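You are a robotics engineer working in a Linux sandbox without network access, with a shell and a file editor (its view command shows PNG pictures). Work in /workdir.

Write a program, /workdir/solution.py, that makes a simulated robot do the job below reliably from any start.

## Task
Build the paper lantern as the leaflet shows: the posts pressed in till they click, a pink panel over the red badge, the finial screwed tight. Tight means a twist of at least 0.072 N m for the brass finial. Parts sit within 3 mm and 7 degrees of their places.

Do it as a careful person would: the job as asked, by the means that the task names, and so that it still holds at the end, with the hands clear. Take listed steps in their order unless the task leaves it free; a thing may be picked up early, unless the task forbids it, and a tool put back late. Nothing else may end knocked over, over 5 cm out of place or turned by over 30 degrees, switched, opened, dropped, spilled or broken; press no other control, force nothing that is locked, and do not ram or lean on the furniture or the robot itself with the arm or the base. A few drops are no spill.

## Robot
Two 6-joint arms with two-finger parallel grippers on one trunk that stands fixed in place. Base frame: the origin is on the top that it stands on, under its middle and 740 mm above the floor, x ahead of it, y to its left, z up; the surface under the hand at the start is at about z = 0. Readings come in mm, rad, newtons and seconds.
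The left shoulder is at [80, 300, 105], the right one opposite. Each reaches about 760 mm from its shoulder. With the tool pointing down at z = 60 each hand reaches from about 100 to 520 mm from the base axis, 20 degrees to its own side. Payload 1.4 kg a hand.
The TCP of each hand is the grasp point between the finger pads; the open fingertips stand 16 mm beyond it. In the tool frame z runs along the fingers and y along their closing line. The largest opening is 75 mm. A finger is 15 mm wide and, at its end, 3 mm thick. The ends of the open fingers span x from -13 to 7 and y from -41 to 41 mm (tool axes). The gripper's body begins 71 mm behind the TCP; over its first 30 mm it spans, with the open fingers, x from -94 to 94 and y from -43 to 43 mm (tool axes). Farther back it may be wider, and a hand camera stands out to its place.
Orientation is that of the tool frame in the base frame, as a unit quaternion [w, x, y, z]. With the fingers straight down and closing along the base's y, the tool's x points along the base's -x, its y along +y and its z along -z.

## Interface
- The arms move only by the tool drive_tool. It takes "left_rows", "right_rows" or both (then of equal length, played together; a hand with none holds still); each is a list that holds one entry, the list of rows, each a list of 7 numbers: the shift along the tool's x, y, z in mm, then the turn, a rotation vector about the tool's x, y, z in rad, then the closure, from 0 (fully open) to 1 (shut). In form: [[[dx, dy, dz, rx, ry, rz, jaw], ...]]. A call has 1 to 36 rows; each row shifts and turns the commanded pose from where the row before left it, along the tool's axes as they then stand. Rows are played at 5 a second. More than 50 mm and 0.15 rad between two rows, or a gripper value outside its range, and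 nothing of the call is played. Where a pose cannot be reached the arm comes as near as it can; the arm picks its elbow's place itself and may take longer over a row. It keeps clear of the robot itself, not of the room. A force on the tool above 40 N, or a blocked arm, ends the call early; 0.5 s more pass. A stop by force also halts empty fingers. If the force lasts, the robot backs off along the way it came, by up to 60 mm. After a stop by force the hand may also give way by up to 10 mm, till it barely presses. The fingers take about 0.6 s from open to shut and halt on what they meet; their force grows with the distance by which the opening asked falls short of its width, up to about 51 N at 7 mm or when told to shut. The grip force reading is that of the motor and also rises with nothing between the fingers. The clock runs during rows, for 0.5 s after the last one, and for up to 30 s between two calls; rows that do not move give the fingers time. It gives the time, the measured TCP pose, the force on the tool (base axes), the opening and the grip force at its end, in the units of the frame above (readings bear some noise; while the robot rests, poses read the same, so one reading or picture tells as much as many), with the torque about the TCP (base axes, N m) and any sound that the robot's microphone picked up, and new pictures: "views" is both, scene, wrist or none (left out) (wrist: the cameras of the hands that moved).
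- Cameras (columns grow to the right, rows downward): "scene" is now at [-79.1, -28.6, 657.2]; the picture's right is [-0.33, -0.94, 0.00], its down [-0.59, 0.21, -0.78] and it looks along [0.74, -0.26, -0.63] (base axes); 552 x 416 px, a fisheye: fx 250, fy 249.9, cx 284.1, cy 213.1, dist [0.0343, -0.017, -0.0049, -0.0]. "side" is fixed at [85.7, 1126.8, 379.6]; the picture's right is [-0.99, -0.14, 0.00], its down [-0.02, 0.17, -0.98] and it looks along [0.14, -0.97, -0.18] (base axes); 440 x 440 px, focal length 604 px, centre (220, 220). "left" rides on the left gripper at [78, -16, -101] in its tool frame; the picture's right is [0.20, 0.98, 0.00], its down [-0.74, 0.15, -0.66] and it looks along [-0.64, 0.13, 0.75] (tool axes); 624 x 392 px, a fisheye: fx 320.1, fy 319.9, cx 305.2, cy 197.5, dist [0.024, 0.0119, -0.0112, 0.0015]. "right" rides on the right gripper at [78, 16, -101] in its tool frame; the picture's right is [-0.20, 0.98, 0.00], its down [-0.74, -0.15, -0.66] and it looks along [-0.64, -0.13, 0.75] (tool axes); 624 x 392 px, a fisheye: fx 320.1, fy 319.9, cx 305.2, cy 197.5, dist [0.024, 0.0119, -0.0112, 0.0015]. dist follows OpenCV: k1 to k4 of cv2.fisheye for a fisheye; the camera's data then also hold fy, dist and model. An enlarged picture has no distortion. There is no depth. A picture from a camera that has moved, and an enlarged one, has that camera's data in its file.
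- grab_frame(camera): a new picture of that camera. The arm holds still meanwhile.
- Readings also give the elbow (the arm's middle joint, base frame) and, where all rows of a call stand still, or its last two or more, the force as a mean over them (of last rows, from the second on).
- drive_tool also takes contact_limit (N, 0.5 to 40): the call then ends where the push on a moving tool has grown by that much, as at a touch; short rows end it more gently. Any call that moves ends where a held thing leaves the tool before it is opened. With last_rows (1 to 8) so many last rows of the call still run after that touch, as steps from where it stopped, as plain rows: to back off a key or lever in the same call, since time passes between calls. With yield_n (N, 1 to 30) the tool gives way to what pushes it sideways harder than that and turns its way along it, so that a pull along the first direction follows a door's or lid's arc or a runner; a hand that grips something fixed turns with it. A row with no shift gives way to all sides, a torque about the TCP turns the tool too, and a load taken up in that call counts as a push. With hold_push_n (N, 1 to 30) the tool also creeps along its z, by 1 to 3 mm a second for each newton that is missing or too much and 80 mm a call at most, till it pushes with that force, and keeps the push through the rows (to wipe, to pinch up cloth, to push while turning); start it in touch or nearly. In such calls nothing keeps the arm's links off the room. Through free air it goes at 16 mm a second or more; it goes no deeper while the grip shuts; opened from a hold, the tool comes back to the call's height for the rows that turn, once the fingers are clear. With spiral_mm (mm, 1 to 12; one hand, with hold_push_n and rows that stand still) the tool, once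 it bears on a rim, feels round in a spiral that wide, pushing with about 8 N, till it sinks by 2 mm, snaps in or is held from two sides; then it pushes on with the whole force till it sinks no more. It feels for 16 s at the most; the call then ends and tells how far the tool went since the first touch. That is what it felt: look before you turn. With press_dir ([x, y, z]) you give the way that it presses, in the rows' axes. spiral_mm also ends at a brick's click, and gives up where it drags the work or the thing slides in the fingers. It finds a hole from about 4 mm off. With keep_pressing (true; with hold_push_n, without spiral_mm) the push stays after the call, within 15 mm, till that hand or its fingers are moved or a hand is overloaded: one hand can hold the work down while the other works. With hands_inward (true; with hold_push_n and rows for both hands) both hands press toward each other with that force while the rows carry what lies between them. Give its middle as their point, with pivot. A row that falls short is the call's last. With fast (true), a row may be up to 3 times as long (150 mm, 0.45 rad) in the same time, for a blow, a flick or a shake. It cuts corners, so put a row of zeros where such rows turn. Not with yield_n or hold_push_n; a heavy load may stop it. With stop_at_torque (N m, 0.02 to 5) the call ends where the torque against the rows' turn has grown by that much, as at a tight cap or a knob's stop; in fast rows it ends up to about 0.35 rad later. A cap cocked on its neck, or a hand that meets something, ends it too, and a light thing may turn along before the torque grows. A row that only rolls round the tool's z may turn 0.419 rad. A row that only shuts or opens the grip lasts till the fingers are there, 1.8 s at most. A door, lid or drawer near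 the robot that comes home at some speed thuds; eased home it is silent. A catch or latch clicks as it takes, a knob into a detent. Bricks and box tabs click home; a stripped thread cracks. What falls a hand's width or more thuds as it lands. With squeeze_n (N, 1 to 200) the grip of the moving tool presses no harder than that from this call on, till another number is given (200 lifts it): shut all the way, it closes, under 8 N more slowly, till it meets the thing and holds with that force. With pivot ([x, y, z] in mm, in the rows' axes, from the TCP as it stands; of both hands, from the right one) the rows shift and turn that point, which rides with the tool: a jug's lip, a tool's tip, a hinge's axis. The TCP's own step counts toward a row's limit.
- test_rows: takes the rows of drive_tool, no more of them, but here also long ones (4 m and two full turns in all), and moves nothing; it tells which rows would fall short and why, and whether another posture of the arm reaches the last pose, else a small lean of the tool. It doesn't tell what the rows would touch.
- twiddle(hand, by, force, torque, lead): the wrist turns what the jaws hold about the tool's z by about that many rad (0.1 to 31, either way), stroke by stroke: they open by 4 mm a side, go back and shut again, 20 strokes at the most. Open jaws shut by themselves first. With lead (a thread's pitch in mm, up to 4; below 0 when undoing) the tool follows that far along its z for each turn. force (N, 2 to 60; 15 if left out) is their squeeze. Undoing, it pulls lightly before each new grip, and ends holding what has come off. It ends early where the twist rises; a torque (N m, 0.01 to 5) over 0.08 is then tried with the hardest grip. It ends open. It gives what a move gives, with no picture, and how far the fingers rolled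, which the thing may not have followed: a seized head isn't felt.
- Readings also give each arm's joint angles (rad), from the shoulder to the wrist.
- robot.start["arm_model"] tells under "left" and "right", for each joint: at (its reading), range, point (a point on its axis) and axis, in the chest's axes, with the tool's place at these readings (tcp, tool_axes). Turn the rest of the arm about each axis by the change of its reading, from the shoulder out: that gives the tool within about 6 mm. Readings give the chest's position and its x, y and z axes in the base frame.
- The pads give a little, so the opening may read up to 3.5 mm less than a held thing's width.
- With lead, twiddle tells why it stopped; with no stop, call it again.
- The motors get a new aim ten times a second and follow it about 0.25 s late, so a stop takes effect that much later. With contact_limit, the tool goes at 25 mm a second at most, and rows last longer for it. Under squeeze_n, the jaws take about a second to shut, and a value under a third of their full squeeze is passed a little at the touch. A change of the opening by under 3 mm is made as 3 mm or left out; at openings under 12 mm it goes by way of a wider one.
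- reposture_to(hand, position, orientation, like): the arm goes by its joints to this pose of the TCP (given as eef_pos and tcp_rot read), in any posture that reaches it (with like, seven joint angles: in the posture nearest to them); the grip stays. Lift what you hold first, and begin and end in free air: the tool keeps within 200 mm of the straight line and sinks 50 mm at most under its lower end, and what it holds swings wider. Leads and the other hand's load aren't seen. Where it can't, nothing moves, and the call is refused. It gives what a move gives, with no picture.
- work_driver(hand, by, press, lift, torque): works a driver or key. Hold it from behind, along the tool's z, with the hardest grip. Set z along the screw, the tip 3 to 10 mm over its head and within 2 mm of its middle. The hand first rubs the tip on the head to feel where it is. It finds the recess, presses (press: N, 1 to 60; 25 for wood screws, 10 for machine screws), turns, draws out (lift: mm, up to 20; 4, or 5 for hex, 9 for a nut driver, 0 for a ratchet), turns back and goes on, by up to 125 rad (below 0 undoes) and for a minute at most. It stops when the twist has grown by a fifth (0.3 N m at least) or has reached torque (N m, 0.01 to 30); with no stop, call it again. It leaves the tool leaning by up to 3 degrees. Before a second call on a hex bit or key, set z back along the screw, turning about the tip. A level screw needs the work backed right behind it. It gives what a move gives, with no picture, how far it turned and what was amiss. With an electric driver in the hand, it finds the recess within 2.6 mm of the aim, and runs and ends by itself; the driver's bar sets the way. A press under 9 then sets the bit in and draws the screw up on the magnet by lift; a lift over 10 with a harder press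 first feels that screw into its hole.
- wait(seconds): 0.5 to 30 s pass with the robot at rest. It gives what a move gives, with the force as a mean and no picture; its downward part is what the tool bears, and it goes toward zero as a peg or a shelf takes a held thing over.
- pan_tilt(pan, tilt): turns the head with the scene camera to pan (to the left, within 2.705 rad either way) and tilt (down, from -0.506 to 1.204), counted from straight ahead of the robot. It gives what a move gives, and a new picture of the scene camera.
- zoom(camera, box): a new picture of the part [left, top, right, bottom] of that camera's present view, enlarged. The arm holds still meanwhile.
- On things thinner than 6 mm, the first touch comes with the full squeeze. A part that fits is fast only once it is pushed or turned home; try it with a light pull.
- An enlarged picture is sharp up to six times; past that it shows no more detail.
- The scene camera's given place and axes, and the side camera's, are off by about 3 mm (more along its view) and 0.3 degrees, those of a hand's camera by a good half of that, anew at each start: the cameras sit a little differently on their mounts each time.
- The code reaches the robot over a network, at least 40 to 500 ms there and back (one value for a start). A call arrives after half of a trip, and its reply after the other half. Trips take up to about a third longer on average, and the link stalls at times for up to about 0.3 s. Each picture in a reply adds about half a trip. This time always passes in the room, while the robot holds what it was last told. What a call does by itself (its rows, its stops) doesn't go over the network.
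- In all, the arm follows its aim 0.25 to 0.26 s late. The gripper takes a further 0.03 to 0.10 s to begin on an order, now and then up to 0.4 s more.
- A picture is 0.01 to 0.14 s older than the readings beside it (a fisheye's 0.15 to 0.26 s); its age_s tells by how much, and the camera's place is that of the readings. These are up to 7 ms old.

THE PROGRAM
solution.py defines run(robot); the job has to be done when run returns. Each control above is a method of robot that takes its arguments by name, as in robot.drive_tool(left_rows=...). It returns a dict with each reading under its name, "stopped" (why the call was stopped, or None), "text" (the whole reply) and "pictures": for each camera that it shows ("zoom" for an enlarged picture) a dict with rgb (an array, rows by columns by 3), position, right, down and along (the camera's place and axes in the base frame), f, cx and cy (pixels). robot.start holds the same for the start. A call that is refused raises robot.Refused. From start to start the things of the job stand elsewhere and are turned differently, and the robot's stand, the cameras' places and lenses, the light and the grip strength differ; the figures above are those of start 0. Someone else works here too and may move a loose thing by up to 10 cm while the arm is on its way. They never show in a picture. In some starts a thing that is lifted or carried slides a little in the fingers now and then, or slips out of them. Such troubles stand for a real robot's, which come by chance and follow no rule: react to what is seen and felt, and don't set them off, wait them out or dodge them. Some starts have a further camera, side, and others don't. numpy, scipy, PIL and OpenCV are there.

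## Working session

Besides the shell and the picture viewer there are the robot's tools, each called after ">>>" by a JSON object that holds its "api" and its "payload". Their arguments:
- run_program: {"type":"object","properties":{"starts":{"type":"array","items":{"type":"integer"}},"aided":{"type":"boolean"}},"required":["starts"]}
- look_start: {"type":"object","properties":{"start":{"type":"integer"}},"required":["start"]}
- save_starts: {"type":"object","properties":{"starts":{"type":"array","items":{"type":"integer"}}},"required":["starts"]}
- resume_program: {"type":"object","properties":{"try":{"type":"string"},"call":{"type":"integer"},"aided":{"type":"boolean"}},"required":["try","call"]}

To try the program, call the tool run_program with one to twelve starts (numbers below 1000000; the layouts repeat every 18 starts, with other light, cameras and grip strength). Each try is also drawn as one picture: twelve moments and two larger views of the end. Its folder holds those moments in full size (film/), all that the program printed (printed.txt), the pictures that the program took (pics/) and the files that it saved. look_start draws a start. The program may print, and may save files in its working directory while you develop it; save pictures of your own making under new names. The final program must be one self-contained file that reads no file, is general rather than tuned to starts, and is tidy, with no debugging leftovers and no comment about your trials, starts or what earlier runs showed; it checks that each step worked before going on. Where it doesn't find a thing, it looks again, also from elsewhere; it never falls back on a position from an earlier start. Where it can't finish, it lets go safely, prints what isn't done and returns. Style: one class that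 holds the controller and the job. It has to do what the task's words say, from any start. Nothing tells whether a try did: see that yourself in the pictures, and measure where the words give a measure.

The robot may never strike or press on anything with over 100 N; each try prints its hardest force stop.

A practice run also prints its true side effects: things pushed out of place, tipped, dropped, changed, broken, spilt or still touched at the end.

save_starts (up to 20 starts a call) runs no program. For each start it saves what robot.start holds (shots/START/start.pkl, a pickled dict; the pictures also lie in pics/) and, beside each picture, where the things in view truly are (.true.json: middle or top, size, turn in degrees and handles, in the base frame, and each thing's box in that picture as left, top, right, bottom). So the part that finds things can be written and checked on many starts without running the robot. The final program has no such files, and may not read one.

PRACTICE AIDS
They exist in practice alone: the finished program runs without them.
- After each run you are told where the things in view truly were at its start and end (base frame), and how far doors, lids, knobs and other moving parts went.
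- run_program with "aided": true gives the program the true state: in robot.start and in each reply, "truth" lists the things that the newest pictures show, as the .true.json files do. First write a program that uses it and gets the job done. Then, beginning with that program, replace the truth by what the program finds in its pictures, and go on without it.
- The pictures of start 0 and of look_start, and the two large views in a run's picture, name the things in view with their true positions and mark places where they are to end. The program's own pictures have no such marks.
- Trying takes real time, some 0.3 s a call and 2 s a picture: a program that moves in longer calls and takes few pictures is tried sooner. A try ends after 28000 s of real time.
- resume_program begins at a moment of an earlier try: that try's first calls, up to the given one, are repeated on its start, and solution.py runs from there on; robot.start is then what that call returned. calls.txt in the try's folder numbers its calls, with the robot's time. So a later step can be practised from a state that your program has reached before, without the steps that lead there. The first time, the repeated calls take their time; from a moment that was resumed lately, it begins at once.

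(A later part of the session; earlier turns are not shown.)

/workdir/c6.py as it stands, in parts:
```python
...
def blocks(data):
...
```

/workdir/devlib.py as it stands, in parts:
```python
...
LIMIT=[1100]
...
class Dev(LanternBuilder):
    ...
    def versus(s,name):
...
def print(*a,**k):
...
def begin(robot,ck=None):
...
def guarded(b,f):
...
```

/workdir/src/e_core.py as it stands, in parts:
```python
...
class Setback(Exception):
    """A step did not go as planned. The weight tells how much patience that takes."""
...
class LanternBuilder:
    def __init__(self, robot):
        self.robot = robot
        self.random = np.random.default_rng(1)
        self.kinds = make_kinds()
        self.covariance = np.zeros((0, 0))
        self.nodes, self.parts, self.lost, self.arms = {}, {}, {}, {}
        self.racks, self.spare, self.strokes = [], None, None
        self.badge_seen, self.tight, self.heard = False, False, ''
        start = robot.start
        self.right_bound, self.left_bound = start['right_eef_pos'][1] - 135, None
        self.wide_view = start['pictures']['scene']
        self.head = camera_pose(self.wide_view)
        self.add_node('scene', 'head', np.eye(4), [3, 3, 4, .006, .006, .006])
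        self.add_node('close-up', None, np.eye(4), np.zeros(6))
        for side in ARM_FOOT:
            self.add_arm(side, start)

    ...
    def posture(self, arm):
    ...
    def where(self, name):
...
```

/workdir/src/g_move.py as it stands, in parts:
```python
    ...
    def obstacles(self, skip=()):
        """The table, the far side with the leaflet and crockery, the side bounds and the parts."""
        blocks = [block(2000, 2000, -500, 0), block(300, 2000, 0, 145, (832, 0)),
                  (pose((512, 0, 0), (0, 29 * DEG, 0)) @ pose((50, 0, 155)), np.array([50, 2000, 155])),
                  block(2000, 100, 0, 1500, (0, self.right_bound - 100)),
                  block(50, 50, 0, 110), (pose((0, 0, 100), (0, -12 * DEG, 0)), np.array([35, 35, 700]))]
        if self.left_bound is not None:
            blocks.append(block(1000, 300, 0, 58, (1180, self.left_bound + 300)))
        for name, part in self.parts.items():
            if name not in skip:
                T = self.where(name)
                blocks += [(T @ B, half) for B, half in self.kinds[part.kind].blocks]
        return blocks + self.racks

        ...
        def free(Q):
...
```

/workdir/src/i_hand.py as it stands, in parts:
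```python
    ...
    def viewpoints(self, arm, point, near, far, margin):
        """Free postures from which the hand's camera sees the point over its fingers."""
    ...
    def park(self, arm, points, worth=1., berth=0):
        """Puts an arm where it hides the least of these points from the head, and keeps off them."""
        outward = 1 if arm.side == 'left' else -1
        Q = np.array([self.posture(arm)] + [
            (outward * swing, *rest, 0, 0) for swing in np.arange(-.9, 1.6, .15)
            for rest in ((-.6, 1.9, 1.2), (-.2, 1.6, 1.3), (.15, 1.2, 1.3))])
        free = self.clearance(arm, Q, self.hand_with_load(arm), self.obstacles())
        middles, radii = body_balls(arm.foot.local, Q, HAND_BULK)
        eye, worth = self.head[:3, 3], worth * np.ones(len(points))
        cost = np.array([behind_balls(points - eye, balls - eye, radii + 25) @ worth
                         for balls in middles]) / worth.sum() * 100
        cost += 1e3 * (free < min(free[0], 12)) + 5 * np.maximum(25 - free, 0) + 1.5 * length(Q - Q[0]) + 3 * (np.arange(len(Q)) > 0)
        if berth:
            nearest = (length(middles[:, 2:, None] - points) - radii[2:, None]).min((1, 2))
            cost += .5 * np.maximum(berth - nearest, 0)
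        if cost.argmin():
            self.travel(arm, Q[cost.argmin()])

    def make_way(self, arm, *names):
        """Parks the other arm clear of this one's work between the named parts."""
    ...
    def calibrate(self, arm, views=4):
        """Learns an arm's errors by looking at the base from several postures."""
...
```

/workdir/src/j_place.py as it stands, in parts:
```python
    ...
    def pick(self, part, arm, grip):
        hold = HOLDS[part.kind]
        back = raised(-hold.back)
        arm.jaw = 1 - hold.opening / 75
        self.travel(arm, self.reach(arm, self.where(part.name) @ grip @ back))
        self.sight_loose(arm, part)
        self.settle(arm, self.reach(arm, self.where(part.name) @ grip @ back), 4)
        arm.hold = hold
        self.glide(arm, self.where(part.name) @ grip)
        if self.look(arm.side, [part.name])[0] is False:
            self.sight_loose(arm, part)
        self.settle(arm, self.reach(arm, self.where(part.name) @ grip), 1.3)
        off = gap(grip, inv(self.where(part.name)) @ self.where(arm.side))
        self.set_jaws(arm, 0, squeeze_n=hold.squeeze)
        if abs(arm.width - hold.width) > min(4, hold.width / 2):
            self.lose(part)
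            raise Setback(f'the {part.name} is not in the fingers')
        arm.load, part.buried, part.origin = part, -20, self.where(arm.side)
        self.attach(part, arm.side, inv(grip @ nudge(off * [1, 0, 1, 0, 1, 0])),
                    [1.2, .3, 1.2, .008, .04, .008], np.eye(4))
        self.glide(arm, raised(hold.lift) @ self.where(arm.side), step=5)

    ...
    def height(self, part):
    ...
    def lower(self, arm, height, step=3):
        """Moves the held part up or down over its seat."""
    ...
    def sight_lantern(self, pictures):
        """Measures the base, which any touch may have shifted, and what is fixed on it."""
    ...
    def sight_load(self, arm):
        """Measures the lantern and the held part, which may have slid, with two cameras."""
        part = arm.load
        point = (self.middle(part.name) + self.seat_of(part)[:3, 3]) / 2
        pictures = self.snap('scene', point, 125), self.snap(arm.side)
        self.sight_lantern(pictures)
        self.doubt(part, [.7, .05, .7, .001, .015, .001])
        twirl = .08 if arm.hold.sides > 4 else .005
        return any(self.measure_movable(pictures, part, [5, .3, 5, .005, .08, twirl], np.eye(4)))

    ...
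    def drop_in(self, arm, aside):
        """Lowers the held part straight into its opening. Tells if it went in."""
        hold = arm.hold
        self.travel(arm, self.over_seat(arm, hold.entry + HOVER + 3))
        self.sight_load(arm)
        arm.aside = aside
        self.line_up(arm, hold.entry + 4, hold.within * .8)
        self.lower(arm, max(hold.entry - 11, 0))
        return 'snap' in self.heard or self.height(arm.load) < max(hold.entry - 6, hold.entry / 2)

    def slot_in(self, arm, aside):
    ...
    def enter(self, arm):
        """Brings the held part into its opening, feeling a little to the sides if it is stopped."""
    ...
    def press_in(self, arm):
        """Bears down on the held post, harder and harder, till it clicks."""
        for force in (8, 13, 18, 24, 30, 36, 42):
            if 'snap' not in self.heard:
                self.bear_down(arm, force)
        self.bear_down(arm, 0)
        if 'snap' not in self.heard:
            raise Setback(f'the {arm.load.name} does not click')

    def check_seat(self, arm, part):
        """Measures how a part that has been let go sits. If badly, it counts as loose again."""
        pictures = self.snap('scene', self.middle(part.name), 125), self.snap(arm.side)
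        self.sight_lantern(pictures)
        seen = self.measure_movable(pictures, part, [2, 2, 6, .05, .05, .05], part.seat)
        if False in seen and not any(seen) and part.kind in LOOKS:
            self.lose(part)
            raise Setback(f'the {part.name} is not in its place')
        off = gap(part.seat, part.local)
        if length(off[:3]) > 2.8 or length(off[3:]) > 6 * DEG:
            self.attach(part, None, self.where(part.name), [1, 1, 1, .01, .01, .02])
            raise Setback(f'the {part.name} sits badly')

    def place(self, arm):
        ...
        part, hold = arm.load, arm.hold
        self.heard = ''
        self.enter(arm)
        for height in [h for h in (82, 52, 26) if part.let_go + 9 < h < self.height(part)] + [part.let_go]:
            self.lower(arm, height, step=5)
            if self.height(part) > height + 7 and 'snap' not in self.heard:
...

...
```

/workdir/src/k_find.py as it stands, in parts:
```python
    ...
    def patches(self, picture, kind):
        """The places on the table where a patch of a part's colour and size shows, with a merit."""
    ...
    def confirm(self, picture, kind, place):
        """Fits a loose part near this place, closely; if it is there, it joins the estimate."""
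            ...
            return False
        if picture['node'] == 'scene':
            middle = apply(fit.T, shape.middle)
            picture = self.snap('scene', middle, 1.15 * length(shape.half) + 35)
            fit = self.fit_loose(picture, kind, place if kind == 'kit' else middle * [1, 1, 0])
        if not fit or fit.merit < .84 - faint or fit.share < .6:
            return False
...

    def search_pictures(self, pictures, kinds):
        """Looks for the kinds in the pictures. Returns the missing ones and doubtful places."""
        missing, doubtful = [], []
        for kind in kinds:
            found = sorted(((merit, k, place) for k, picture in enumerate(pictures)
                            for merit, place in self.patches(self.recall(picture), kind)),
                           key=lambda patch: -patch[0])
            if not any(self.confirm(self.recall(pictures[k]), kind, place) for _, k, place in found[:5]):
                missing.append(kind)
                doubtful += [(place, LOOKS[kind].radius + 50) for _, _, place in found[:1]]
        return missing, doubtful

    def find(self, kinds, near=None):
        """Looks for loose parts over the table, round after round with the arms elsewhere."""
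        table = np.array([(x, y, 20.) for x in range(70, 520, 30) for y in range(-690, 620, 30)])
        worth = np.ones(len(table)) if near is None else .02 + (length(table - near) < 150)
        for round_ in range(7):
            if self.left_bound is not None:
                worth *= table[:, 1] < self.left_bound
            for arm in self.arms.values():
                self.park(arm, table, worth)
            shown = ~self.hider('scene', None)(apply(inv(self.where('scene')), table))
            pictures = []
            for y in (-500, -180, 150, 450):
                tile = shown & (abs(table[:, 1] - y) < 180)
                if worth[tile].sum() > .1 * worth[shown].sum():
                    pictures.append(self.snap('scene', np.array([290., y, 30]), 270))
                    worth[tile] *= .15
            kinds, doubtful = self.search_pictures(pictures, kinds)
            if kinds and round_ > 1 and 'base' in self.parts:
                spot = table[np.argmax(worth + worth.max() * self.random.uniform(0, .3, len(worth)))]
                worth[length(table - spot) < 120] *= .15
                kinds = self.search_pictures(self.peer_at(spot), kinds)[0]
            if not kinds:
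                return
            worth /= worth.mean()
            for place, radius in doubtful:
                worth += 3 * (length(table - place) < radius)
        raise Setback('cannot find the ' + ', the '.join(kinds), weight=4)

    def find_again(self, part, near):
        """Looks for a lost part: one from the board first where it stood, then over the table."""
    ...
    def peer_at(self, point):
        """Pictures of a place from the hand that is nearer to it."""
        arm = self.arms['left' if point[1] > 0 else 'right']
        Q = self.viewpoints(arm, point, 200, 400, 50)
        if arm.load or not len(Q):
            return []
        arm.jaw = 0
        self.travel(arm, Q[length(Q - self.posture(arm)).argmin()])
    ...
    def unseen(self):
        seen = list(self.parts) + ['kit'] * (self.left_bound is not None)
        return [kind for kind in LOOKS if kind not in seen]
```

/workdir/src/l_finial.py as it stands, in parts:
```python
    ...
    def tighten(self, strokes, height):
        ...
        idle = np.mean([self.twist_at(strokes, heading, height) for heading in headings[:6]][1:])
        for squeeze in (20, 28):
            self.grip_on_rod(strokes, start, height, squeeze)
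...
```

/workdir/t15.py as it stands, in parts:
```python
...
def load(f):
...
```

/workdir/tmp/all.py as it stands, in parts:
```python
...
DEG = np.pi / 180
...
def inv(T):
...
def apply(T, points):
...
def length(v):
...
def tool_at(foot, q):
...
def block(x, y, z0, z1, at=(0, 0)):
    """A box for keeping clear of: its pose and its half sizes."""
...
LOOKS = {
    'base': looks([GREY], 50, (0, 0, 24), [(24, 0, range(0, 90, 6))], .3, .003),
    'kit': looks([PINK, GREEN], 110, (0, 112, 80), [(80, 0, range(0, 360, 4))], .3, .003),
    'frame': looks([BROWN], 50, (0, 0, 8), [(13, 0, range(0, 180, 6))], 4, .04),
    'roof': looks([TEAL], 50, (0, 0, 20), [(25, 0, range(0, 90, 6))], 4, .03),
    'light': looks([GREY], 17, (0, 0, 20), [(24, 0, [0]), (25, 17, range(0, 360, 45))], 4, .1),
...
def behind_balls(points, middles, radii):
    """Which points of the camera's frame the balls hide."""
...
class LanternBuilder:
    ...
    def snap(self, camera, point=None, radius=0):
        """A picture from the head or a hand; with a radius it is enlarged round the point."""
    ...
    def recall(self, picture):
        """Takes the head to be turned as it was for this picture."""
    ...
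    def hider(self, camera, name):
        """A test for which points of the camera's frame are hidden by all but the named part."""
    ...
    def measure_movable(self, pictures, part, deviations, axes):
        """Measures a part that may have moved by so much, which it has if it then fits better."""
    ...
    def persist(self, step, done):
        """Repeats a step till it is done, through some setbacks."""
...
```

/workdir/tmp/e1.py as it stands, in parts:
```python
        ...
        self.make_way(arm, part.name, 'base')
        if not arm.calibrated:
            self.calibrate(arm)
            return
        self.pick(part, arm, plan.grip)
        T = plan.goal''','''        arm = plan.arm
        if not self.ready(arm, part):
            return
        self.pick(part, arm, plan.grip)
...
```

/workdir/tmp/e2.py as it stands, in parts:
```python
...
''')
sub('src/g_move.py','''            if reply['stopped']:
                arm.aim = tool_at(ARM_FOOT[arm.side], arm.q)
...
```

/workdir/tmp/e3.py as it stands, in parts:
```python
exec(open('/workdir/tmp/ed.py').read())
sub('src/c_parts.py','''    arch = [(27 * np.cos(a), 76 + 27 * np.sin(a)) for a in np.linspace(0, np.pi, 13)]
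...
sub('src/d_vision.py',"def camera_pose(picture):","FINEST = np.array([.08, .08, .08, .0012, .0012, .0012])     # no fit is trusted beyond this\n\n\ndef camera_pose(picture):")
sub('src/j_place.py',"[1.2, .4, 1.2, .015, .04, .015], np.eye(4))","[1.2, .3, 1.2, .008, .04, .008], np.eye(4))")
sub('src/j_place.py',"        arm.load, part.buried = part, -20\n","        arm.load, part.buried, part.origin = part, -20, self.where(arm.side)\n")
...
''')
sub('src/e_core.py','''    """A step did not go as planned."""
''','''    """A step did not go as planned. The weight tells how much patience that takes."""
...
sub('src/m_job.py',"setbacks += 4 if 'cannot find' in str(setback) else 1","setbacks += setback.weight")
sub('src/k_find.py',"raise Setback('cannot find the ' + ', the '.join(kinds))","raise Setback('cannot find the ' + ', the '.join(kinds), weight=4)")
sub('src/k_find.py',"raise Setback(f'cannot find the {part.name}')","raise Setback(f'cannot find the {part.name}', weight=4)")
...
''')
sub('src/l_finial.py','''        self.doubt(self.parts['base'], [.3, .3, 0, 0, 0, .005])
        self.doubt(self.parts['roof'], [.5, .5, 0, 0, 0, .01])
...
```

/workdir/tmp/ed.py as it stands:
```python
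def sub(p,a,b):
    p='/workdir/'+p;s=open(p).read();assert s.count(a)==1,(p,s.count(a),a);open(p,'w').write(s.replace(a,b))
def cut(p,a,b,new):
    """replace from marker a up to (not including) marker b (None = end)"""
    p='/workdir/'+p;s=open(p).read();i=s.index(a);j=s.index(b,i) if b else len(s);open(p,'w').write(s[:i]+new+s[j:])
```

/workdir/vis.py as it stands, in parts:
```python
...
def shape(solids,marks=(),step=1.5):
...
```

```bash
cd /workdir && python - <<'E'
import pickle,numpy as np
L=pickle.load(open('runs/025_start5/log.pkl','rb'))
for c,n,k,r in L:
    if 574<=c<=617 and n=='drive_tool':
        print(c,len(k.get('left_rows',[[]])[0]),{a:b for a,b in k.items() if 'rows' not in a},'F',r.get('left_mean force',r['left_contact_force']),'T',r['left_wrist_torque'],'w',r['left_width'],'g',r['left_grasp_force'],r['left_joint angles'][3:],r['stopped'])
E
grep -E "^   #(58[3-9]|59.|60.|61.) .* move" runs/025_start5/log.txt | cut -c1-170
```

```text
574 2 {} F [-2.35, -1.13, -2.04] T [0.01, -0.06, 0.09] w 33.0 g 0.1 [1.623, 1.412, 1.162, -0.955] None
575 16 {} F [-1.9, 1.5, -3.0] T [-0.05, -0.06, -0.03] w 33.0 g 0.2 [1.62, 1.415, 1.995, 0.956] None
576 2 {} F [-3.0, 2.2, -3.4] T [-0.11, 0.01, -0.09] w 33.0 g 0.0 [1.618, 1.419, 1.995, 0.963] None
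577 2 {'squeeze_n': 18} F [-0.96, 1.33, -1.31] T [-0.04, -0.07, 0.0] w 23.4 g 14.9 [1.609, 1.428, 2.0, 0.972] None
578 15 {'stop_at_torque': 0.09} F [-4.2, -1.0, -0.5] T [0.01, -0.13, 0.07] w 23.4 g 14.5 [1.62, 1.419, 1.169, -0.953] None
579 2 {} F [-2.5, -1.81, -2.31] T [0.04, -0.09, 0.05] w 33.3 g 0.0 [1.62, 1.419, 1.166, -0.956] None
583 16 {} F [-2.1, 2.8, -3.5] T [-0.05, -0.07, -0.06] w 33.3 g 0.1 [1.616, 1.422, 2.004, 0.969] None
584 2 {'squeeze_n': 18} F [-0.32, 0.22, -0.63] T [0.04, -0.03, 0.02] w 23.4 g 14.6 [1.616, 1.421, 2.002, 0.969] None
585 15 {'stop_at_torque': 0.09} F [-3.2, -1.1, 0.0] T [0.0, -0.08, 0.03] w 23.4 g 14.9 [1.623, 1.414, 1.168, -0.942] None
586 2 {} F [-1.86, -0.76, -1.99] T [0.06, -0.05, 0.04] w 33.4 g 0.0 [1.621, 1.421, 1.168, -0.953] None
587 16 {} F [-2.1, 3.4, -3.1] T [-0.06, -0.02, -0.05] w 33.4 g 0.1 [1.611, 1.424, 2.0, 0.967] None
588 2 {'squeeze_n': 18} F [-2.23, 1.7, -1.26] T [-0.04, -0.11, 0.0] w 23.0 g 15.4 [1.609, 1.424, 2.0, 0.969] None
589 15 {'stop_at_torque': 0.09} F [-1.9, -1.4, 0.4] T [0.02, -0.08, 0.19] w 22.7 g 15.0 [1.616, 1.419, 1.175, -0.934] None
590 2 {} F [-1.26, -0.9, -1.03] T [0.02, -0.05, 0.07] w 32.8 g 0.1 [1.616, 1.419, 1.175, -0.939] None
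591 11 {} F [-1.3, 1.3, -2.0] T [-0.07, 0.01, -0.03] w 32.8 g 0.0 [1.728, 1.229, 1.698, 0.229] None
592 3 {} F [2.99, -2.15, 3.82] T [0.04, 0.03, 0.08] w 32.8 g 0.0 [1.733, 1.22, 1.667, 0.183] None
593 3 {} F [0.56, -1.59, 1.07] T [0.02, 0.1, 0.08] w 32.8 g 0.1 [1.74, 1.216, 1.637, 0.122] None
594 3 {} F [-0.68, -1.31, 2.39] T [0.07, 0.09, 0.06] w 32.8 g 0.0 [1.74, 1.215, 1.609, 0.065] None
595 3 {} F [-1.47, -1.42, 0.6] T [0.06, 0.05, 0.05] w 32.8 g 0.1 [1.74, 1.215, 1.581, 0.014] None
596 3 {} F [2.22, -1.59, 2.28] T [0.07, 0.06, 0.1] w 32.8 g 0.0 [1.742, 1.213, 1.559, -0.04] None
597 3 {} F [-4.02, -1.06, -4.77] T [0.06, -0.03, 0.06] w 32.8 g 0.0 [1.738, 1.213, 1.525, -0.094] None
598 5 {} F [-2.4, 1.3, -2.2] T [-0.01, -0.03, -0.07] w 32.8 g 0.2 [1.73, 1.227, 1.695, 0.227] None
599 2 {'squeeze_n': 20} F [-1.83, 1.23, -1.15] T [0.01, -0.11, -0.05] w 23.0 g 20.8 [1.728, 1.229, 1.7, 0.232] None
600 3 {} F [1.06, -2.42, 2.74] T [0.08, -0.06, 0.12] w 23.0 g 19.8 [1.751, 1.204, 1.674, 0.187] None
601 3 {} F [-2.28, -1.84, 1.72] T [0.14, 0.0, 0.16] w 23.0 g 19.5 [1.749, 1.204, 1.639, 0.127] None
602 3 {} F [-0.83, -1.56, 3.38] T [0.1, 0.04, 0.1] w 22.9 g 19.4 [1.749, 1.203, 1.609, 0.07] None
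603 3 {} F [-0.25, -1.29, 3.64] T [0.04, 0.05, 0.05] w 22.9 g 19.7 [1.749, 1.203, 1.583, 0.019] None
604 3 {} F [-1.84, -0.65, 1.82] T [0.01, -0.04, 0.12] w 22.9 g 19.6 [1.749, 1.203, 1.559, -0.033] None
605 3 {} F [-2.26, -1.29, 2.15] T [-0.04, -0.05, 0.07] w 22.9 g 19.0 [1.749, 1.204, 1.525, -0.087] None
606 3 {} F [-3.32, -0.55, 0.27] T [0.0, -0.15, 0.12] w 22.9 g 18.9 [1.745, 1.21, 1.496, -0.147] None
607 3 {} F [-2.97, -0.96, 0.29] T [0.0, -0.11, 0.1] w 22.9 g 19.0 [1.745, 1.213, 1.464, -0.206] None
608 2 {} F [-1.8, -1.0, 0.66] T [0.0, -0.07, 0.07] w 33.0 g 0.0 [1.745, 1.213, 1.463, -0.208] None
609 6 {} F [-2.4, 1.8, -4.3] T [-0.06, -0.02, -0.07] w 33.0 g 0.1 [1.728, 1.225, 1.7, 0.227] None
610 2 {'squeeze_n': 28} F [-1.77, 1.26, -1.11] T [0.03, -0.08, -0.04] w 23.0 g 25.2 [1.726, 1.227, 1.702, 0.232] None
611 3 {} F [3.04, -3.26, 4.33] T [0.05, 0.02, 0.17] w 23.0 g 25.6 [1.737, 1.215, 1.669, 0.188] None
612 3 {} F [2.02, -2.73, 3.82] T [-0.02, -0.02, 0.25] w 23.0 g 25.3 [1.744, 1.206, 1.641, 0.143] None
613 2 {} F [-0.28, -0.01, -0.26] T [0.0, -0.01, -0.02] w 33.1 g 0.1 [1.744, 1.206, 1.644, 0.148] None
614 2 {} F [0.11, 0.01, 0.08] T [-0.02, 0.04, 0.0] w 36.2 g 0.0 [1.744, 1.206, 1.644, 0.148] None
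615 8 {} F [-0.1, 1.4, -2.9] T [-0.02, -0.07, -0.05] w 36.2 g 0.1 [1.595, 1.365, 1.646, 0.152] None
616 7 {} F [2.2, -0.6, 1.9] T [0.02, -0.07, 0.05] w 36.2 g 0.1 [1.646, 1.403, 1.59, 0.113] None
617 14 {} F [1.5, -1.8, -1.6] T [-0.12, 0.02, 0.05] w 36.2 g 0.0 [1.585, 1.346, 1.606, 0.019] None
   #583 t1176 l move 15 at 314.5 244.9 210.8 qerr -1.9 0.2 1.4 -0.7 -5.6 -1.9 way [-1  1 -1  1 -1 -1] trim -1.0 -4.0 5.6 -0.1 -6.1 -7.1 off 0.2 0.3 -0.2 F -2.1 2.8 -3.5 w
   #585 t1185 l move 14 at 317.4 254.4 210.0 qerr 2.3 -2.5 -2.1 -6.4 1.0 -14.1 way [ 1  1 -1  1  1  1] trim -1.0 -4.0 5.6 -0.1 -6.1 -7.1 off 1.2 0.1 1.5 F -3.2 -1.1 0.0 w
   #587 t1190 l move 15 at 314.7 244.4 211.6 qerr -1.7 2.9 -4.7 3.1 -2.8 -2.1 way [-1  1 -1  1 -1 -1] trim -1.0 -4.0 5.6 -0.1 -6.1 -7.1 off 0.4 -0.2 0.6 F -2.1 3.4 -3.1 w
   #589 t1199 l move 14 at 317.2 254.7 211.0 qerr 0.8 1.9 -11.2 1.0 -4.9 -22.8 way [ 1  1 -1  1  1  1] trim -1.0 -4.0 5.6 -0.1 -6.1 -7.1 off 1.0 0.4 2.5 F -1.9 -1.4 0.4 w
   #591 t1203 l move 10 at 312.6 248.7 211.5 qerr 1.5 3.3 -5.8 6.5 2.0 1.4 way [-1  1 -1  1 -1 -1] trim -1.0 -4.0 5.6 -0.1 -6.1 -7.1 off -0.3 0.2 0.5 F -1.3 1.3 -2.0 w 32
   #592 t1204 l move 1 at 312.9 247.8 211.4 qerr -0.8 1.8 -5.4 3.8 2.8 -10.1 way [ 1 -1  1 -1  1  1] trim -1.0 -4.0 5.6 -0.1 -6.1 -7.1 off -0.0 -1.1 0.9 F 3.0 -2.1 3.8 w 
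   #593 t1206 l move 1 at 311.8 250.2 211.3 qerr 4.3 -3.9 -0.5 4.1 0.5 -7.1 way [ 1 -1  1 -1  1  1] trim -1.0 -4.0 5.6 -0.1 -6.1 -7.1 off -1.1 1.0 0.8 F 0.6 -1.6 1.1 w 32
   #594 t1207 l move 1 at 312.4 250.3 210.8 qerr 4.0 -0.1 -2.0 4.3 1.6 -4.1 way [ 1  1  1 -1  1  1] trim -1.0 -4.0 5.6 -0.1 -6.1 -7.1 off -0.6 0.7 0.3 F -0.7 -1.3 2.4 w 3
   #595 t1208 l move 1 at 312.3 249.7 210.2 qerr -1.5 1.6 -1.1 4.1 -2.6 -9.0 way [ 1  1  1 -1  1  1] trim -1.0 -4.0 5.6 -0.1 -6.1 -7.1 off -0.7 -0.2 -0.3 F -1.5 -1.4 0.6 
   #596 t1210 l move 1 at 312.6 250.1 210.3 qerr -3.8 0.4 -0.3 2.3 -7.7 -10.3 way [ 1 -1  1 -1  1  1] trim -1.0 -4.0 5.6 -0.1 -6.1 -7.1 off -0.5 -0.1 -0.2 F 2.2 -1.6 2.3 
   #597 t1211 l move 1 at 313.8 250.4 210.1 qerr -0.3 5.7 -3.8 2.2 -2.8 -10.5 way [ 1  1 -1 -1  1  1] trim -1.0 -4.0 5.6 -0.1 -6.1 -7.1 off 0.6 -0.2 -0.4 F -4.0 -1.1 -4.8
   #598 t1213 l move 4 at 312.6 248.5 210.9 qerr 2.1 2.2 -2.4 3.6 4.5 3.5 way [-1  1 -1  1 -1 -1] trim -1.0 -4.0 5.6 -0.1 -6.1 -7.1 off -0.3 0.0 -0.1 F -2.4 1.3 -2.2 w 32
   #600 t1216 l move 1 at 312.8 248.4 210.0 qerr -3.0 -7.1 -2.1 -1.4 -5.2 -14.0 way [ 1 -1  1 -1  1  1] trim -1.0 -4.0 5.6 -0.1 -6.1 -7.1 off -0.1 -0.5 2.5 F 1.1 -2.4 2.7
   #601 t1217 l move 1 at 312.6 248.9 209.7 qerr 0.3 -2.7 -6.0 4.0 0.0 -10.7 way [ 1  1  1 -1  1  1] trim -1.0 -4.0 5.6 -0.1 -6.1 -7.1 off -0.3 -0.3 2.2 F -2.3 -1.8 1.7 w
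   #602 t1218 l move 1 at 312.7 249.3 209.7 qerr 0.9 -2.2 -6.3 4.3 0.9 -8.9 way [ 1  1  1 -1  1  1] trim -1.0 -4.0 5.6 -0.1 -6.1 -7.1 off -0.3 -0.3 2.2 F -0.8 -1.6 3.4 w 
   #603 t1220 l move 1 at 312.7 249.6 209.7 qerr -2.1 -1.2 -7.4 5.4 -5.0 -15.1 way [ 1  1  1 -1  1  1] trim -1.0 -4.0 5.6 -0.1 -6.1 -7.1 off -0.3 -0.3 2.2 F -0.2 -1.3 3.6
   #604 t1221 l move 1 at 313.1 249.6 210.0 qerr -4.3 -1.8 -7.3 3.5 -7.9 -17.0 way [ 1  1  1 -1  1  1] trim -1.0 -4.0 5.6 -0.1 -6.1 -7.1 off -0.0 -0.6 2.5 F -1.8 -0.7 1.8
   #605 t1222 l move 1 at 313.2 250.1 209.9 qerr -2.0 -2.3 -6.5 2.3 -5.6 -19.6 way [ 1  1  1 -1  1  1] trim -1.0 -4.0 5.6 -0.1 -6.1 -7.1 off 0.0 -0.5 2.4 F -2.3 -1.3 2.1 
   #606 t1224 l move 1 at 313.2 250.6 209.7 qerr -1.1 -0.1 -8.2 5.0 -3.8 -15.0 way [1 1 1 1 1 1] trim -1.0 -4.0 5.6 -0.1 -6.1 -7.1 off -0.1 -0.3 2.2 F -3.3 -0.6 0.3 w 22.
   #607 t1225 l move 1 at 313.3 251.2 209.6 qerr 0.3 -3.1 -5.0 2.0 -2.8 -13.9 way [1 1 1 1 1 1] trim -1.0 -4.0 5.6 -0.1 -6.1 -7.1 off -0.2 -0.0 2.1 F -3.0 -1.0 0.3 w 22.9
   #609 t1228 l move 5 at 313.3 249.6 211.5 qerr 3.5 1.9 -3.7 2.2 0.1 4.1 way [-1  1 -1  1 -1 -1] trim -1.0 -4.0 5.6 -0.1 -6.1 -7.1 off 0.4 1.0 0.5 F -2.4 1.8 -4.3 w 33.0
   #611 t1231 l move 1 at 313.5 248.6 211.1 qerr 3.3 4.7 -17.8 11.4 2.4 -14.1 way [ 1 -1  1 -1  1  1] trim -1.0 -4.0 5.6 -0.1 -6.1 -7.1 off 0.6 -0.3 3.6 F 3.0 -3.3 4.3 w 
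   #612 t1232 l move 1 at 313.6 248.7 211.0 qerr 3.5 0.0 -12.3 5.4 0.8 -26.1 way [ 1 -1  1 -1  1  1] trim -1.0 -4.0 5.6 -0.1 -6.1 -7.1 off 0.7 -0.5 3.5 F 2.0 -2.7 3.8 w 2
   #615 t1238 l move 7 at 295.0 252.0 247.0 qerr 5.8 -0.3 -2.8 0.9 1.0 3.0 way [-1 -1 -1  1 -1 -1] trim -1.0 -4.0 5.6 -0.1 -6.1 -7.1 off 0.3 1.3 0.9 F -0.1 1.4 -2.9 w 36.
   #616 t1240 l move 7 at 267.4 359.1 244.4 qerr 3.8 3.8 -7.1 0.2 0.9 0.8 way [ 1 -1  1  1  1  1] trim -0.6 -2.4 3.3 -0.1 -3.7 -4.3 off 1.0 1.1 1.3 F 2.2 -0.6 1.9 w 36.2
   #617 t1244 l move 13 at 74.4 560.0 231.3 qerr -9.3 5.5 -7.4 11.7 -11.4 -6.9 way [ 1  1 -1 -1 -1  1] trim -0.4 -1.5 2.0 -0.0 -2.2 -2.6 off 0.8 -1.1 0.1 F 1.5 -1.8 -1.6 
```

```bash
cd /workdir && cat > tmp/e4.py <<'E'
exec(open('/workdir/tmp/ed.py').read())
# parking
cut('src/i_hand.py',"        Q = np.array([self.posture(arm)] + [","        free = self.clearance",'''        Q = np.array([self.posture(arm)] + [
            (outward * swing, *rest, 0, 0) for swing in np.arange(-1.35, 2.1, .15)
            for rest in ((-.6, 1.9, 1.2), (-.2, 1.6, 1.3), (.15, 1.2, 1.3), (.55, .8, 1.2))])
''')
sub('src/i_hand.py',"cost += 1e3 * (free < min(free[0], 12)) + 5 * np.maximum(25 - free, 0) + 1.5 * length(Q - Q[0]) + 3 * (np.arange(len(Q)) > 0)",
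"cost += 1e3 * (free < min(free[0], 12)) + 5 * np.maximum(25 - free, 0)\n        cost[1:] += 3 + 1.5 * length(Q[1:] - Q[0])")
sub('src/i_hand.py',"behind_balls(points - eye, balls - eye, radii + 25) @ worth","behind_balls(points - eye, balls - eye, radii + 15) @ worth")
sub('src/g_move.py',"        for name, part in self.parts.items():\n            if name not in skip:","        if self.lost or self.unseen():\n            blocks.append(block(2000, 2000, 0, 70 if self.unseen() else 0))\n        for name, part in self.parts.items():\n            if name not in skip:")
sub('src/g_move.py',"        if self.lost or self.unseen():\n            blocks.append(block(2000, 2000, 0, 70 if self.unseen() else 0))\n","        if self.unseen():\n            blocks.append(block(300, 2000, 0, 66, (400, 0)))\n")
# search
cut('src/k_find.py',"    def search_pictures","    def find_again",'''    def search_pictures(self, pictures, kinds):
        """Looks for the kinds in the pictures. Returns the missing ones."""
        missing = []
        for kind in kinds:
            found = sorted(((merit, k, place) for k, picture in enumerate(pictures)
                            for merit, place in self.patches(self.recall(picture), kind)),
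                           key=lambda patch: -patch[0])
            if not any(self.confirm(self.recall(pictures[k]), kind, place) for _, k, place in found[:4]):
                missing.append(kind)
        return missing

    def find(self, kinds, near=None):
        """Looks for loose parts over the table, round after round with the arms elsewhere."""
        table = np.array([(x, y, 20.) for x in range(70, 520, 30) for y in range(-720, 620, 30)])
        worth = np.ones(len(table)) if near is None else .01 + (length(table - near) < 150)
        for round_ in range(6):
            self.hints = {}
            if self.left_bound is not None:
                worth *= table[:, 1] < self.left_bound
            for arm in self.arms.values():
                self.park(arm, table, worth)
            shown = ~self.hider('scene', None)(apply(inv(self.where('scene')), table))
            pictures, least = [], .1 * worth[shown].sum()
            for y in (-500, -180, 150, 450):
                tile = shown & (abs(table[:, 1] - y) < 225)
                if worth[tile & (abs(table[:, 1] - y) < 165)].sum() > least:
                    pictures.append((self.snap('scene', np.array([290., y, 30]), 270), tile))
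            for _, tile in pictures:
                worth[tile] *= .1
            kinds = self.search_pictures([picture for picture, _ in pictures], kinds)
            worth /= worth.sum()
            for kind in set(kinds) & set(self.hints):
                around = length(table - self.hints[kind]) < LOOKS[kind].radius + 35
                worth += .5 * around / max(around.sum(), 1)
            if kinds and round_ > 1 and 'base' in self.parts:
                spot = table[np.argmax(worth * self.random.uniform(.7, 1, len(worth)))]
                worth[length(table - spot) < 120] *= .3
                kinds = self.search_pictures(self.peer_at(spot), kinds)
            if not kinds:
                return
        raise Setback('cannot find the ' + ', the '.join(kinds), weight=3)

''')
sub('src/k_find.py',"""        if picture['node'] == 'scene':
            middle = apply(fit.T, shape.middle)
            picture""","""        middle = self.hints[kind] = apply(fit.T, shape.middle)
        if picture['node'] == 'scene':
            picture""")
sub('src/k_find.py',"fit.share < .6:","fit.share < .5:")
sub('src/k_find.py',"""        Q = self.viewpoints(arm, point, 200, 400, 50)
        if arm.load or not len(Q):
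            return []
""","""        if not arm.calibrated:
            self.make_way(arm, 'base')
            self.calibrate(arm)
        Q = self.viewpoints(arm, point, 200, 400, 30)
        if arm.load or not len(Q):
            return []
""")
sub('src/k_find.py',"""        seen = list(self.parts) + ['kit'] * (self.left_bound is not None)""","""        seen = [*self.parts, *self.lost] + ['kit'] * (self.left_bound is not None)""")
sub('src/e_core.py',"self.nodes, self.parts, self.lost, self.arms = {}, {}, {}, {}","self.nodes, self.parts, self.lost, self.hints, self.arms = {}, {}, {}, {}, {}")
# seat check
sub('src/j_place.py',"""        self.sight_lantern(pictures)
        seen = self.measure_movable(pictures, part, [2, 2, 6""","""        self.sight_lantern(pictures)
        if part.kind == 'post':
            return
        seen = self.measure_movable(pictures, part, [2, 2, 6""")
sub('src/j_place.py',"if length(off[:3]) > 2.8 or length(off[3:]) > 6 * DEG:","if length([*off[:2], max(off[2], 0)]) > 2.8 or length(off[3:]) > 6 * DEG:")
sub('src/j_place.py',"""        self.lower(arm, max(hold.entry - 11, 0))
        return 'snap' in self.heard or self.height(arm.load) < max(hold.entry - 6, hold.entry / 2)
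""","""        for deeper in (0, 7):
            self.lower(arm, max(hold.entry - 11, 0) - deeper)
            if 'snap' in self.heard or self.height(arm.load) < max(hold.entry - 6, hold.entry / 2):
                return True
        return False
""")
sub('src/j_place.py',"""        self.heard = ''
        self.enter(arm)
""","""        if 'snap' not in self.heard:
            self.enter(arm)
""")
sub('src/j_place.py',"        arm.load, part.buried, part.origin = part, -20, self.where(arm.side)\n","        arm.load, part.buried, part.origin, self.heard = part, -20, self.where(arm.side), ''\n")
sub('src/l_finial.py',"for squeeze in (20, 28):","for squeeze in (28, 38):")
E
python tmp/e4.py && cat > ex8.py <<'E'
LIMIT[0]=90
def job(b):
    b.persist(b.survey, lambda: not b.unseen());print('survey done',b.robot.calls)
    for n in ('base','light','frame','roof','finial'):b.versus(n)
def run(robot):guarded(begin(robot),job)
E
./build.sh ex8.py; python - <<'E'
exec(open('/workdir/dev.py').read())
for r in ((-.6, 1.9, 1.2), (-.2, 1.6, 1.3), (.15, 1.2, 1.3), (.55, .8, 1.2)):print(tool_at(np.eye(4),np.array([0,*r,0,0]))[:3,3])
E
```

```text
[199.49   0.   227.43]
[261.69   0.   228.5 ]
[359.98   0.   245.67]
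[481.36   0.   218.31]
```

>>> {"api": "run_program", "payload": {"starts": [4,0]}}

```text
start 4: the program ran to its end; ended at 53 s after 25 calls; force stops 0; side effects: none; picture: runs/026_start4/film.png
truly, at the start (base frame, mm): lantern base middle [277.0, -168.0, 13.0], turned -82.0 degrees; lantern panel middle [234.0, 116.0, 63.0], turned -96.0 degrees; lantern panel middle [373.0, 102.0, 63.0], turned -96.0 degrees; lantern panel middle [304.0, 109.0, 63.0], turned -96.0 degrees; lantern panel middle [443.0, 95.0, 63.0], turned -96.0 degrees; battery tea light middle [349.0, -667.0, 24.0], turned -109.0 degrees; top frame middle [199.0, -443.0, 39.0], turned -47.0 degrees; lantern roof middle [430.0, -405.0, 34.0], turned -90.0 degrees; lantern post middle [221.0, 5.0, 77.0], turned -96.0 degrees; lantern post middle [291.0, -2.0, 77.0], turned -96.0 degrees; lantern post middle [360.0, -9.0, 77.0], turned -96.0 degrees; lantern post middle [430.0, -16.0, 77.0], turned -96.0 degrees; brass finial middle [293.0, -565.0, 20.0], turned -74.0 degrees; tea towel middle [326.0, 367.0, 21.0], its own corners [[207.0, 438.0, 7.0], [207.0, 282.0, 19.0], [443.0, 296.0, 7.0], [443.0, 437.0, 7.0]], 32% lying open; linen tray middle [325.0, 365.0, 20.0], turned -90.0 degrees; roof board middle [355.0, -450.0, 4.0], turned -90.0 degrees
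truly, at the end (base frame, mm): lantern base middle [277.0, -168.0, 13.0], turned -82.0 degrees; lantern panel middle [234.0, 116.0, 63.0], turned -96.0 degrees; lantern panel middle [373.0, 102.0, 63.0], turned -96.0 degrees; lantern panel middle [304.0, 109.0, 63.0], turned -96.0 degrees; lantern panel middle [443.0, 95.0, 63.0], turned -96.0 degrees; battery tea light middle [349.0, -667.0, 24.0], turned -109.0 degrees; top frame middle [199.0, -443.0, 39.0], turned -47.0 degrees; lantern roof middle [430.0, -405.0, 34.0], turned -90.0 degrees; lantern post middle [221.0, 5.0, 77.0], turned -96.0 degrees; lantern post middle [291.0, -2.0, 77.0], turned -96.0 degrees; lantern post middle [360.0, -9.0, 77.0], turned -96.0 degrees; lantern post middle [430.0, -16.0, 77.0], turned -96.0 degrees; brass finial middle [293.0, -565.0, 20.0], turned -74.0 degrees; post board middle [333.0, 66.0, 13.0], turned -96.0 degrees; tea towel middle [326.0, 367.0, 21.0], its own corners [[207.0, 438.0, 7.0], [207.0, 282.0, 19.0], [443.0, 296.0, 7.0], [443.0, 437.0, 7.0]], 32% lying open; linen tray middle [325.0, 365.0, 20.0], turned -90.0 degrees
survey done 25
calls 25 pics 19 clock 51.6 real 60

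start 0: the program ran to its end; ended at 158 s after 65 calls; force stops 0; side effects: none; picture: runs/026_start0/film.png
truly, at the start (base frame, mm): lantern base middle [268.0, -136.0, 13.0], turned -97.0 degrees; lantern panel middle [210.0, 110.0, 63.0], turned -82.0 degrees; lantern panel middle [349.0, 130.0, 63.0], turned -82.0 degrees; lantern panel middle [280.0, 120.0, 63.0], turned -82.0 degrees; lantern panel middle [418.0, 141.0, 63.0], turned -82.0 degrees; battery tea light middle [474.0, -384.0, 32.0], turned -89.0 degrees; top frame middle [232.0, -405.0, 39.0], turned -56.0 degrees; lantern roof middle [407.0, -483.0, 34.0], turned -170.0 degrees; lantern post middle [225.0, -1.0, 77.0], turned -82.0 degrees; lantern post middle [294.0, 9.0, 77.0], turned -82.0 degrees; lantern post middle [363.0, 19.0, 77.0], turned -82.0 degrees; lantern post middle [433.0, 30.0, 77.0], turned -82.0 degrees; brass finial middle [403.0, -665.0, 12.0], turned -108.0 degrees; tea towel middle [326.0, 367.0, 21.0], its own corners [[207.0, 438.0, 7.0], [207.0, 282.0, 19.0], [443.0, 296.0, 7.0], [443.0, 437.0, 7.0]], 32% lying open; linen tray middle [325.0, 365.0, 20.0], turned -90.0 degrees; teapot lid middle [646.0, 297.0, 129.0], turned -70.0 degrees
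truly, at the end (base frame, mm): lantern base middle [268.0, -136.0, 13.0], turned -97.0 degrees; lantern panel middle [210.0, 110.0, 63.0], turned -82.0 degrees; lantern panel middle [349.0, 130.0, 63.0], turned -82.0 degrees; lantern panel middle [280.0, 120.0, 63.0], turned -82.0 degrees; lantern panel middle [418.0, 141.0, 63.0], turned -82.0 degrees; battery tea light middle [474.0, -384.0, 32.0], turned -89.0 degrees; top frame middle [232.0, -405.0, 39.0], turned -56.0 degrees; lantern roof middle [407.0, -483.0, 34.0], turned -170.0 degrees; lantern post middle [225.0, -1.0, 77.0], turned -82.0 degrees; lantern post middle [294.0, 9.0, 77.0], turned -82.0 degrees; lantern post middle [363.0, 19.0, 77.0], turned -82.0 degrees; lantern post middle [433.0, 30.0, 77.0], turned -82.0 degrees; brass finial middle [403.0, -665.0, 12.0], turned -108.0 degrees; roof board middle [355.0, -450.0, 4.0], turned -90.0 degrees; leaflet middle [605.0, -170.0, 133.0], turned -90.0 degrees; post board middle [318.0, 86.0, 13.0], turned -82.0 degrees
cannot find the light
survey done 65
calls 65 pics 46 clock 156.9 real 138
```

```bash
cd /workdir && grep -E "loose light|PRINT" runs/026_start0/log.txt | awk '{ if ($7>440 && $7<510 && $8<-340 && $8>-430 || /PRINT/) print}' | cut -c1-150; ls runs/026_start0/pics | grep png | tr '\n' ' '; python mont.py tmp/m.png 3 1 runs/026_start0/pics/00[5-8]_zoom.png runs/026_start0/pics/01[0-9]_zoom.png | tail -1
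```

```text
=== PRINT cannot find the light
=== PRINT survey done 65
=== PRINT calls 65 pics 46 clock 156.9 real 138
000_left.png 000_right.png 000_scene.png 000_side.png 007_zoom.png 008_zoom.png 009_scene.png 010_zoom.png 011_zoom.png 012_zoom.png 013_zoom.png 015_scene.png 016_zoom.png 017_zoom.png 018_zoom.png 022_zoom.png 023_zoom.png 026_zoom.png 027_scene.png 028_zoom.png 032_right.png 035_right.png 037_right.png 041_right.png 044_scene.png 045_zoom.png 046_zoom.png 047_scene.png 048_zoom.png 049_scene.png 050_zoom.png 051_zoom.png 052_scene.png 053_zoom.png 054_zoom.png 057_right.png 060_scene.png 061_zoom.png 062_zoom.png 063_scene.png 064_zoom.png 068_scene.png 069_zoom.png 070_zoom.png 071_scene.png 072_zoom.png 073_scene.png 074_zoom.png 075_zoom.png 077_right.png 
```

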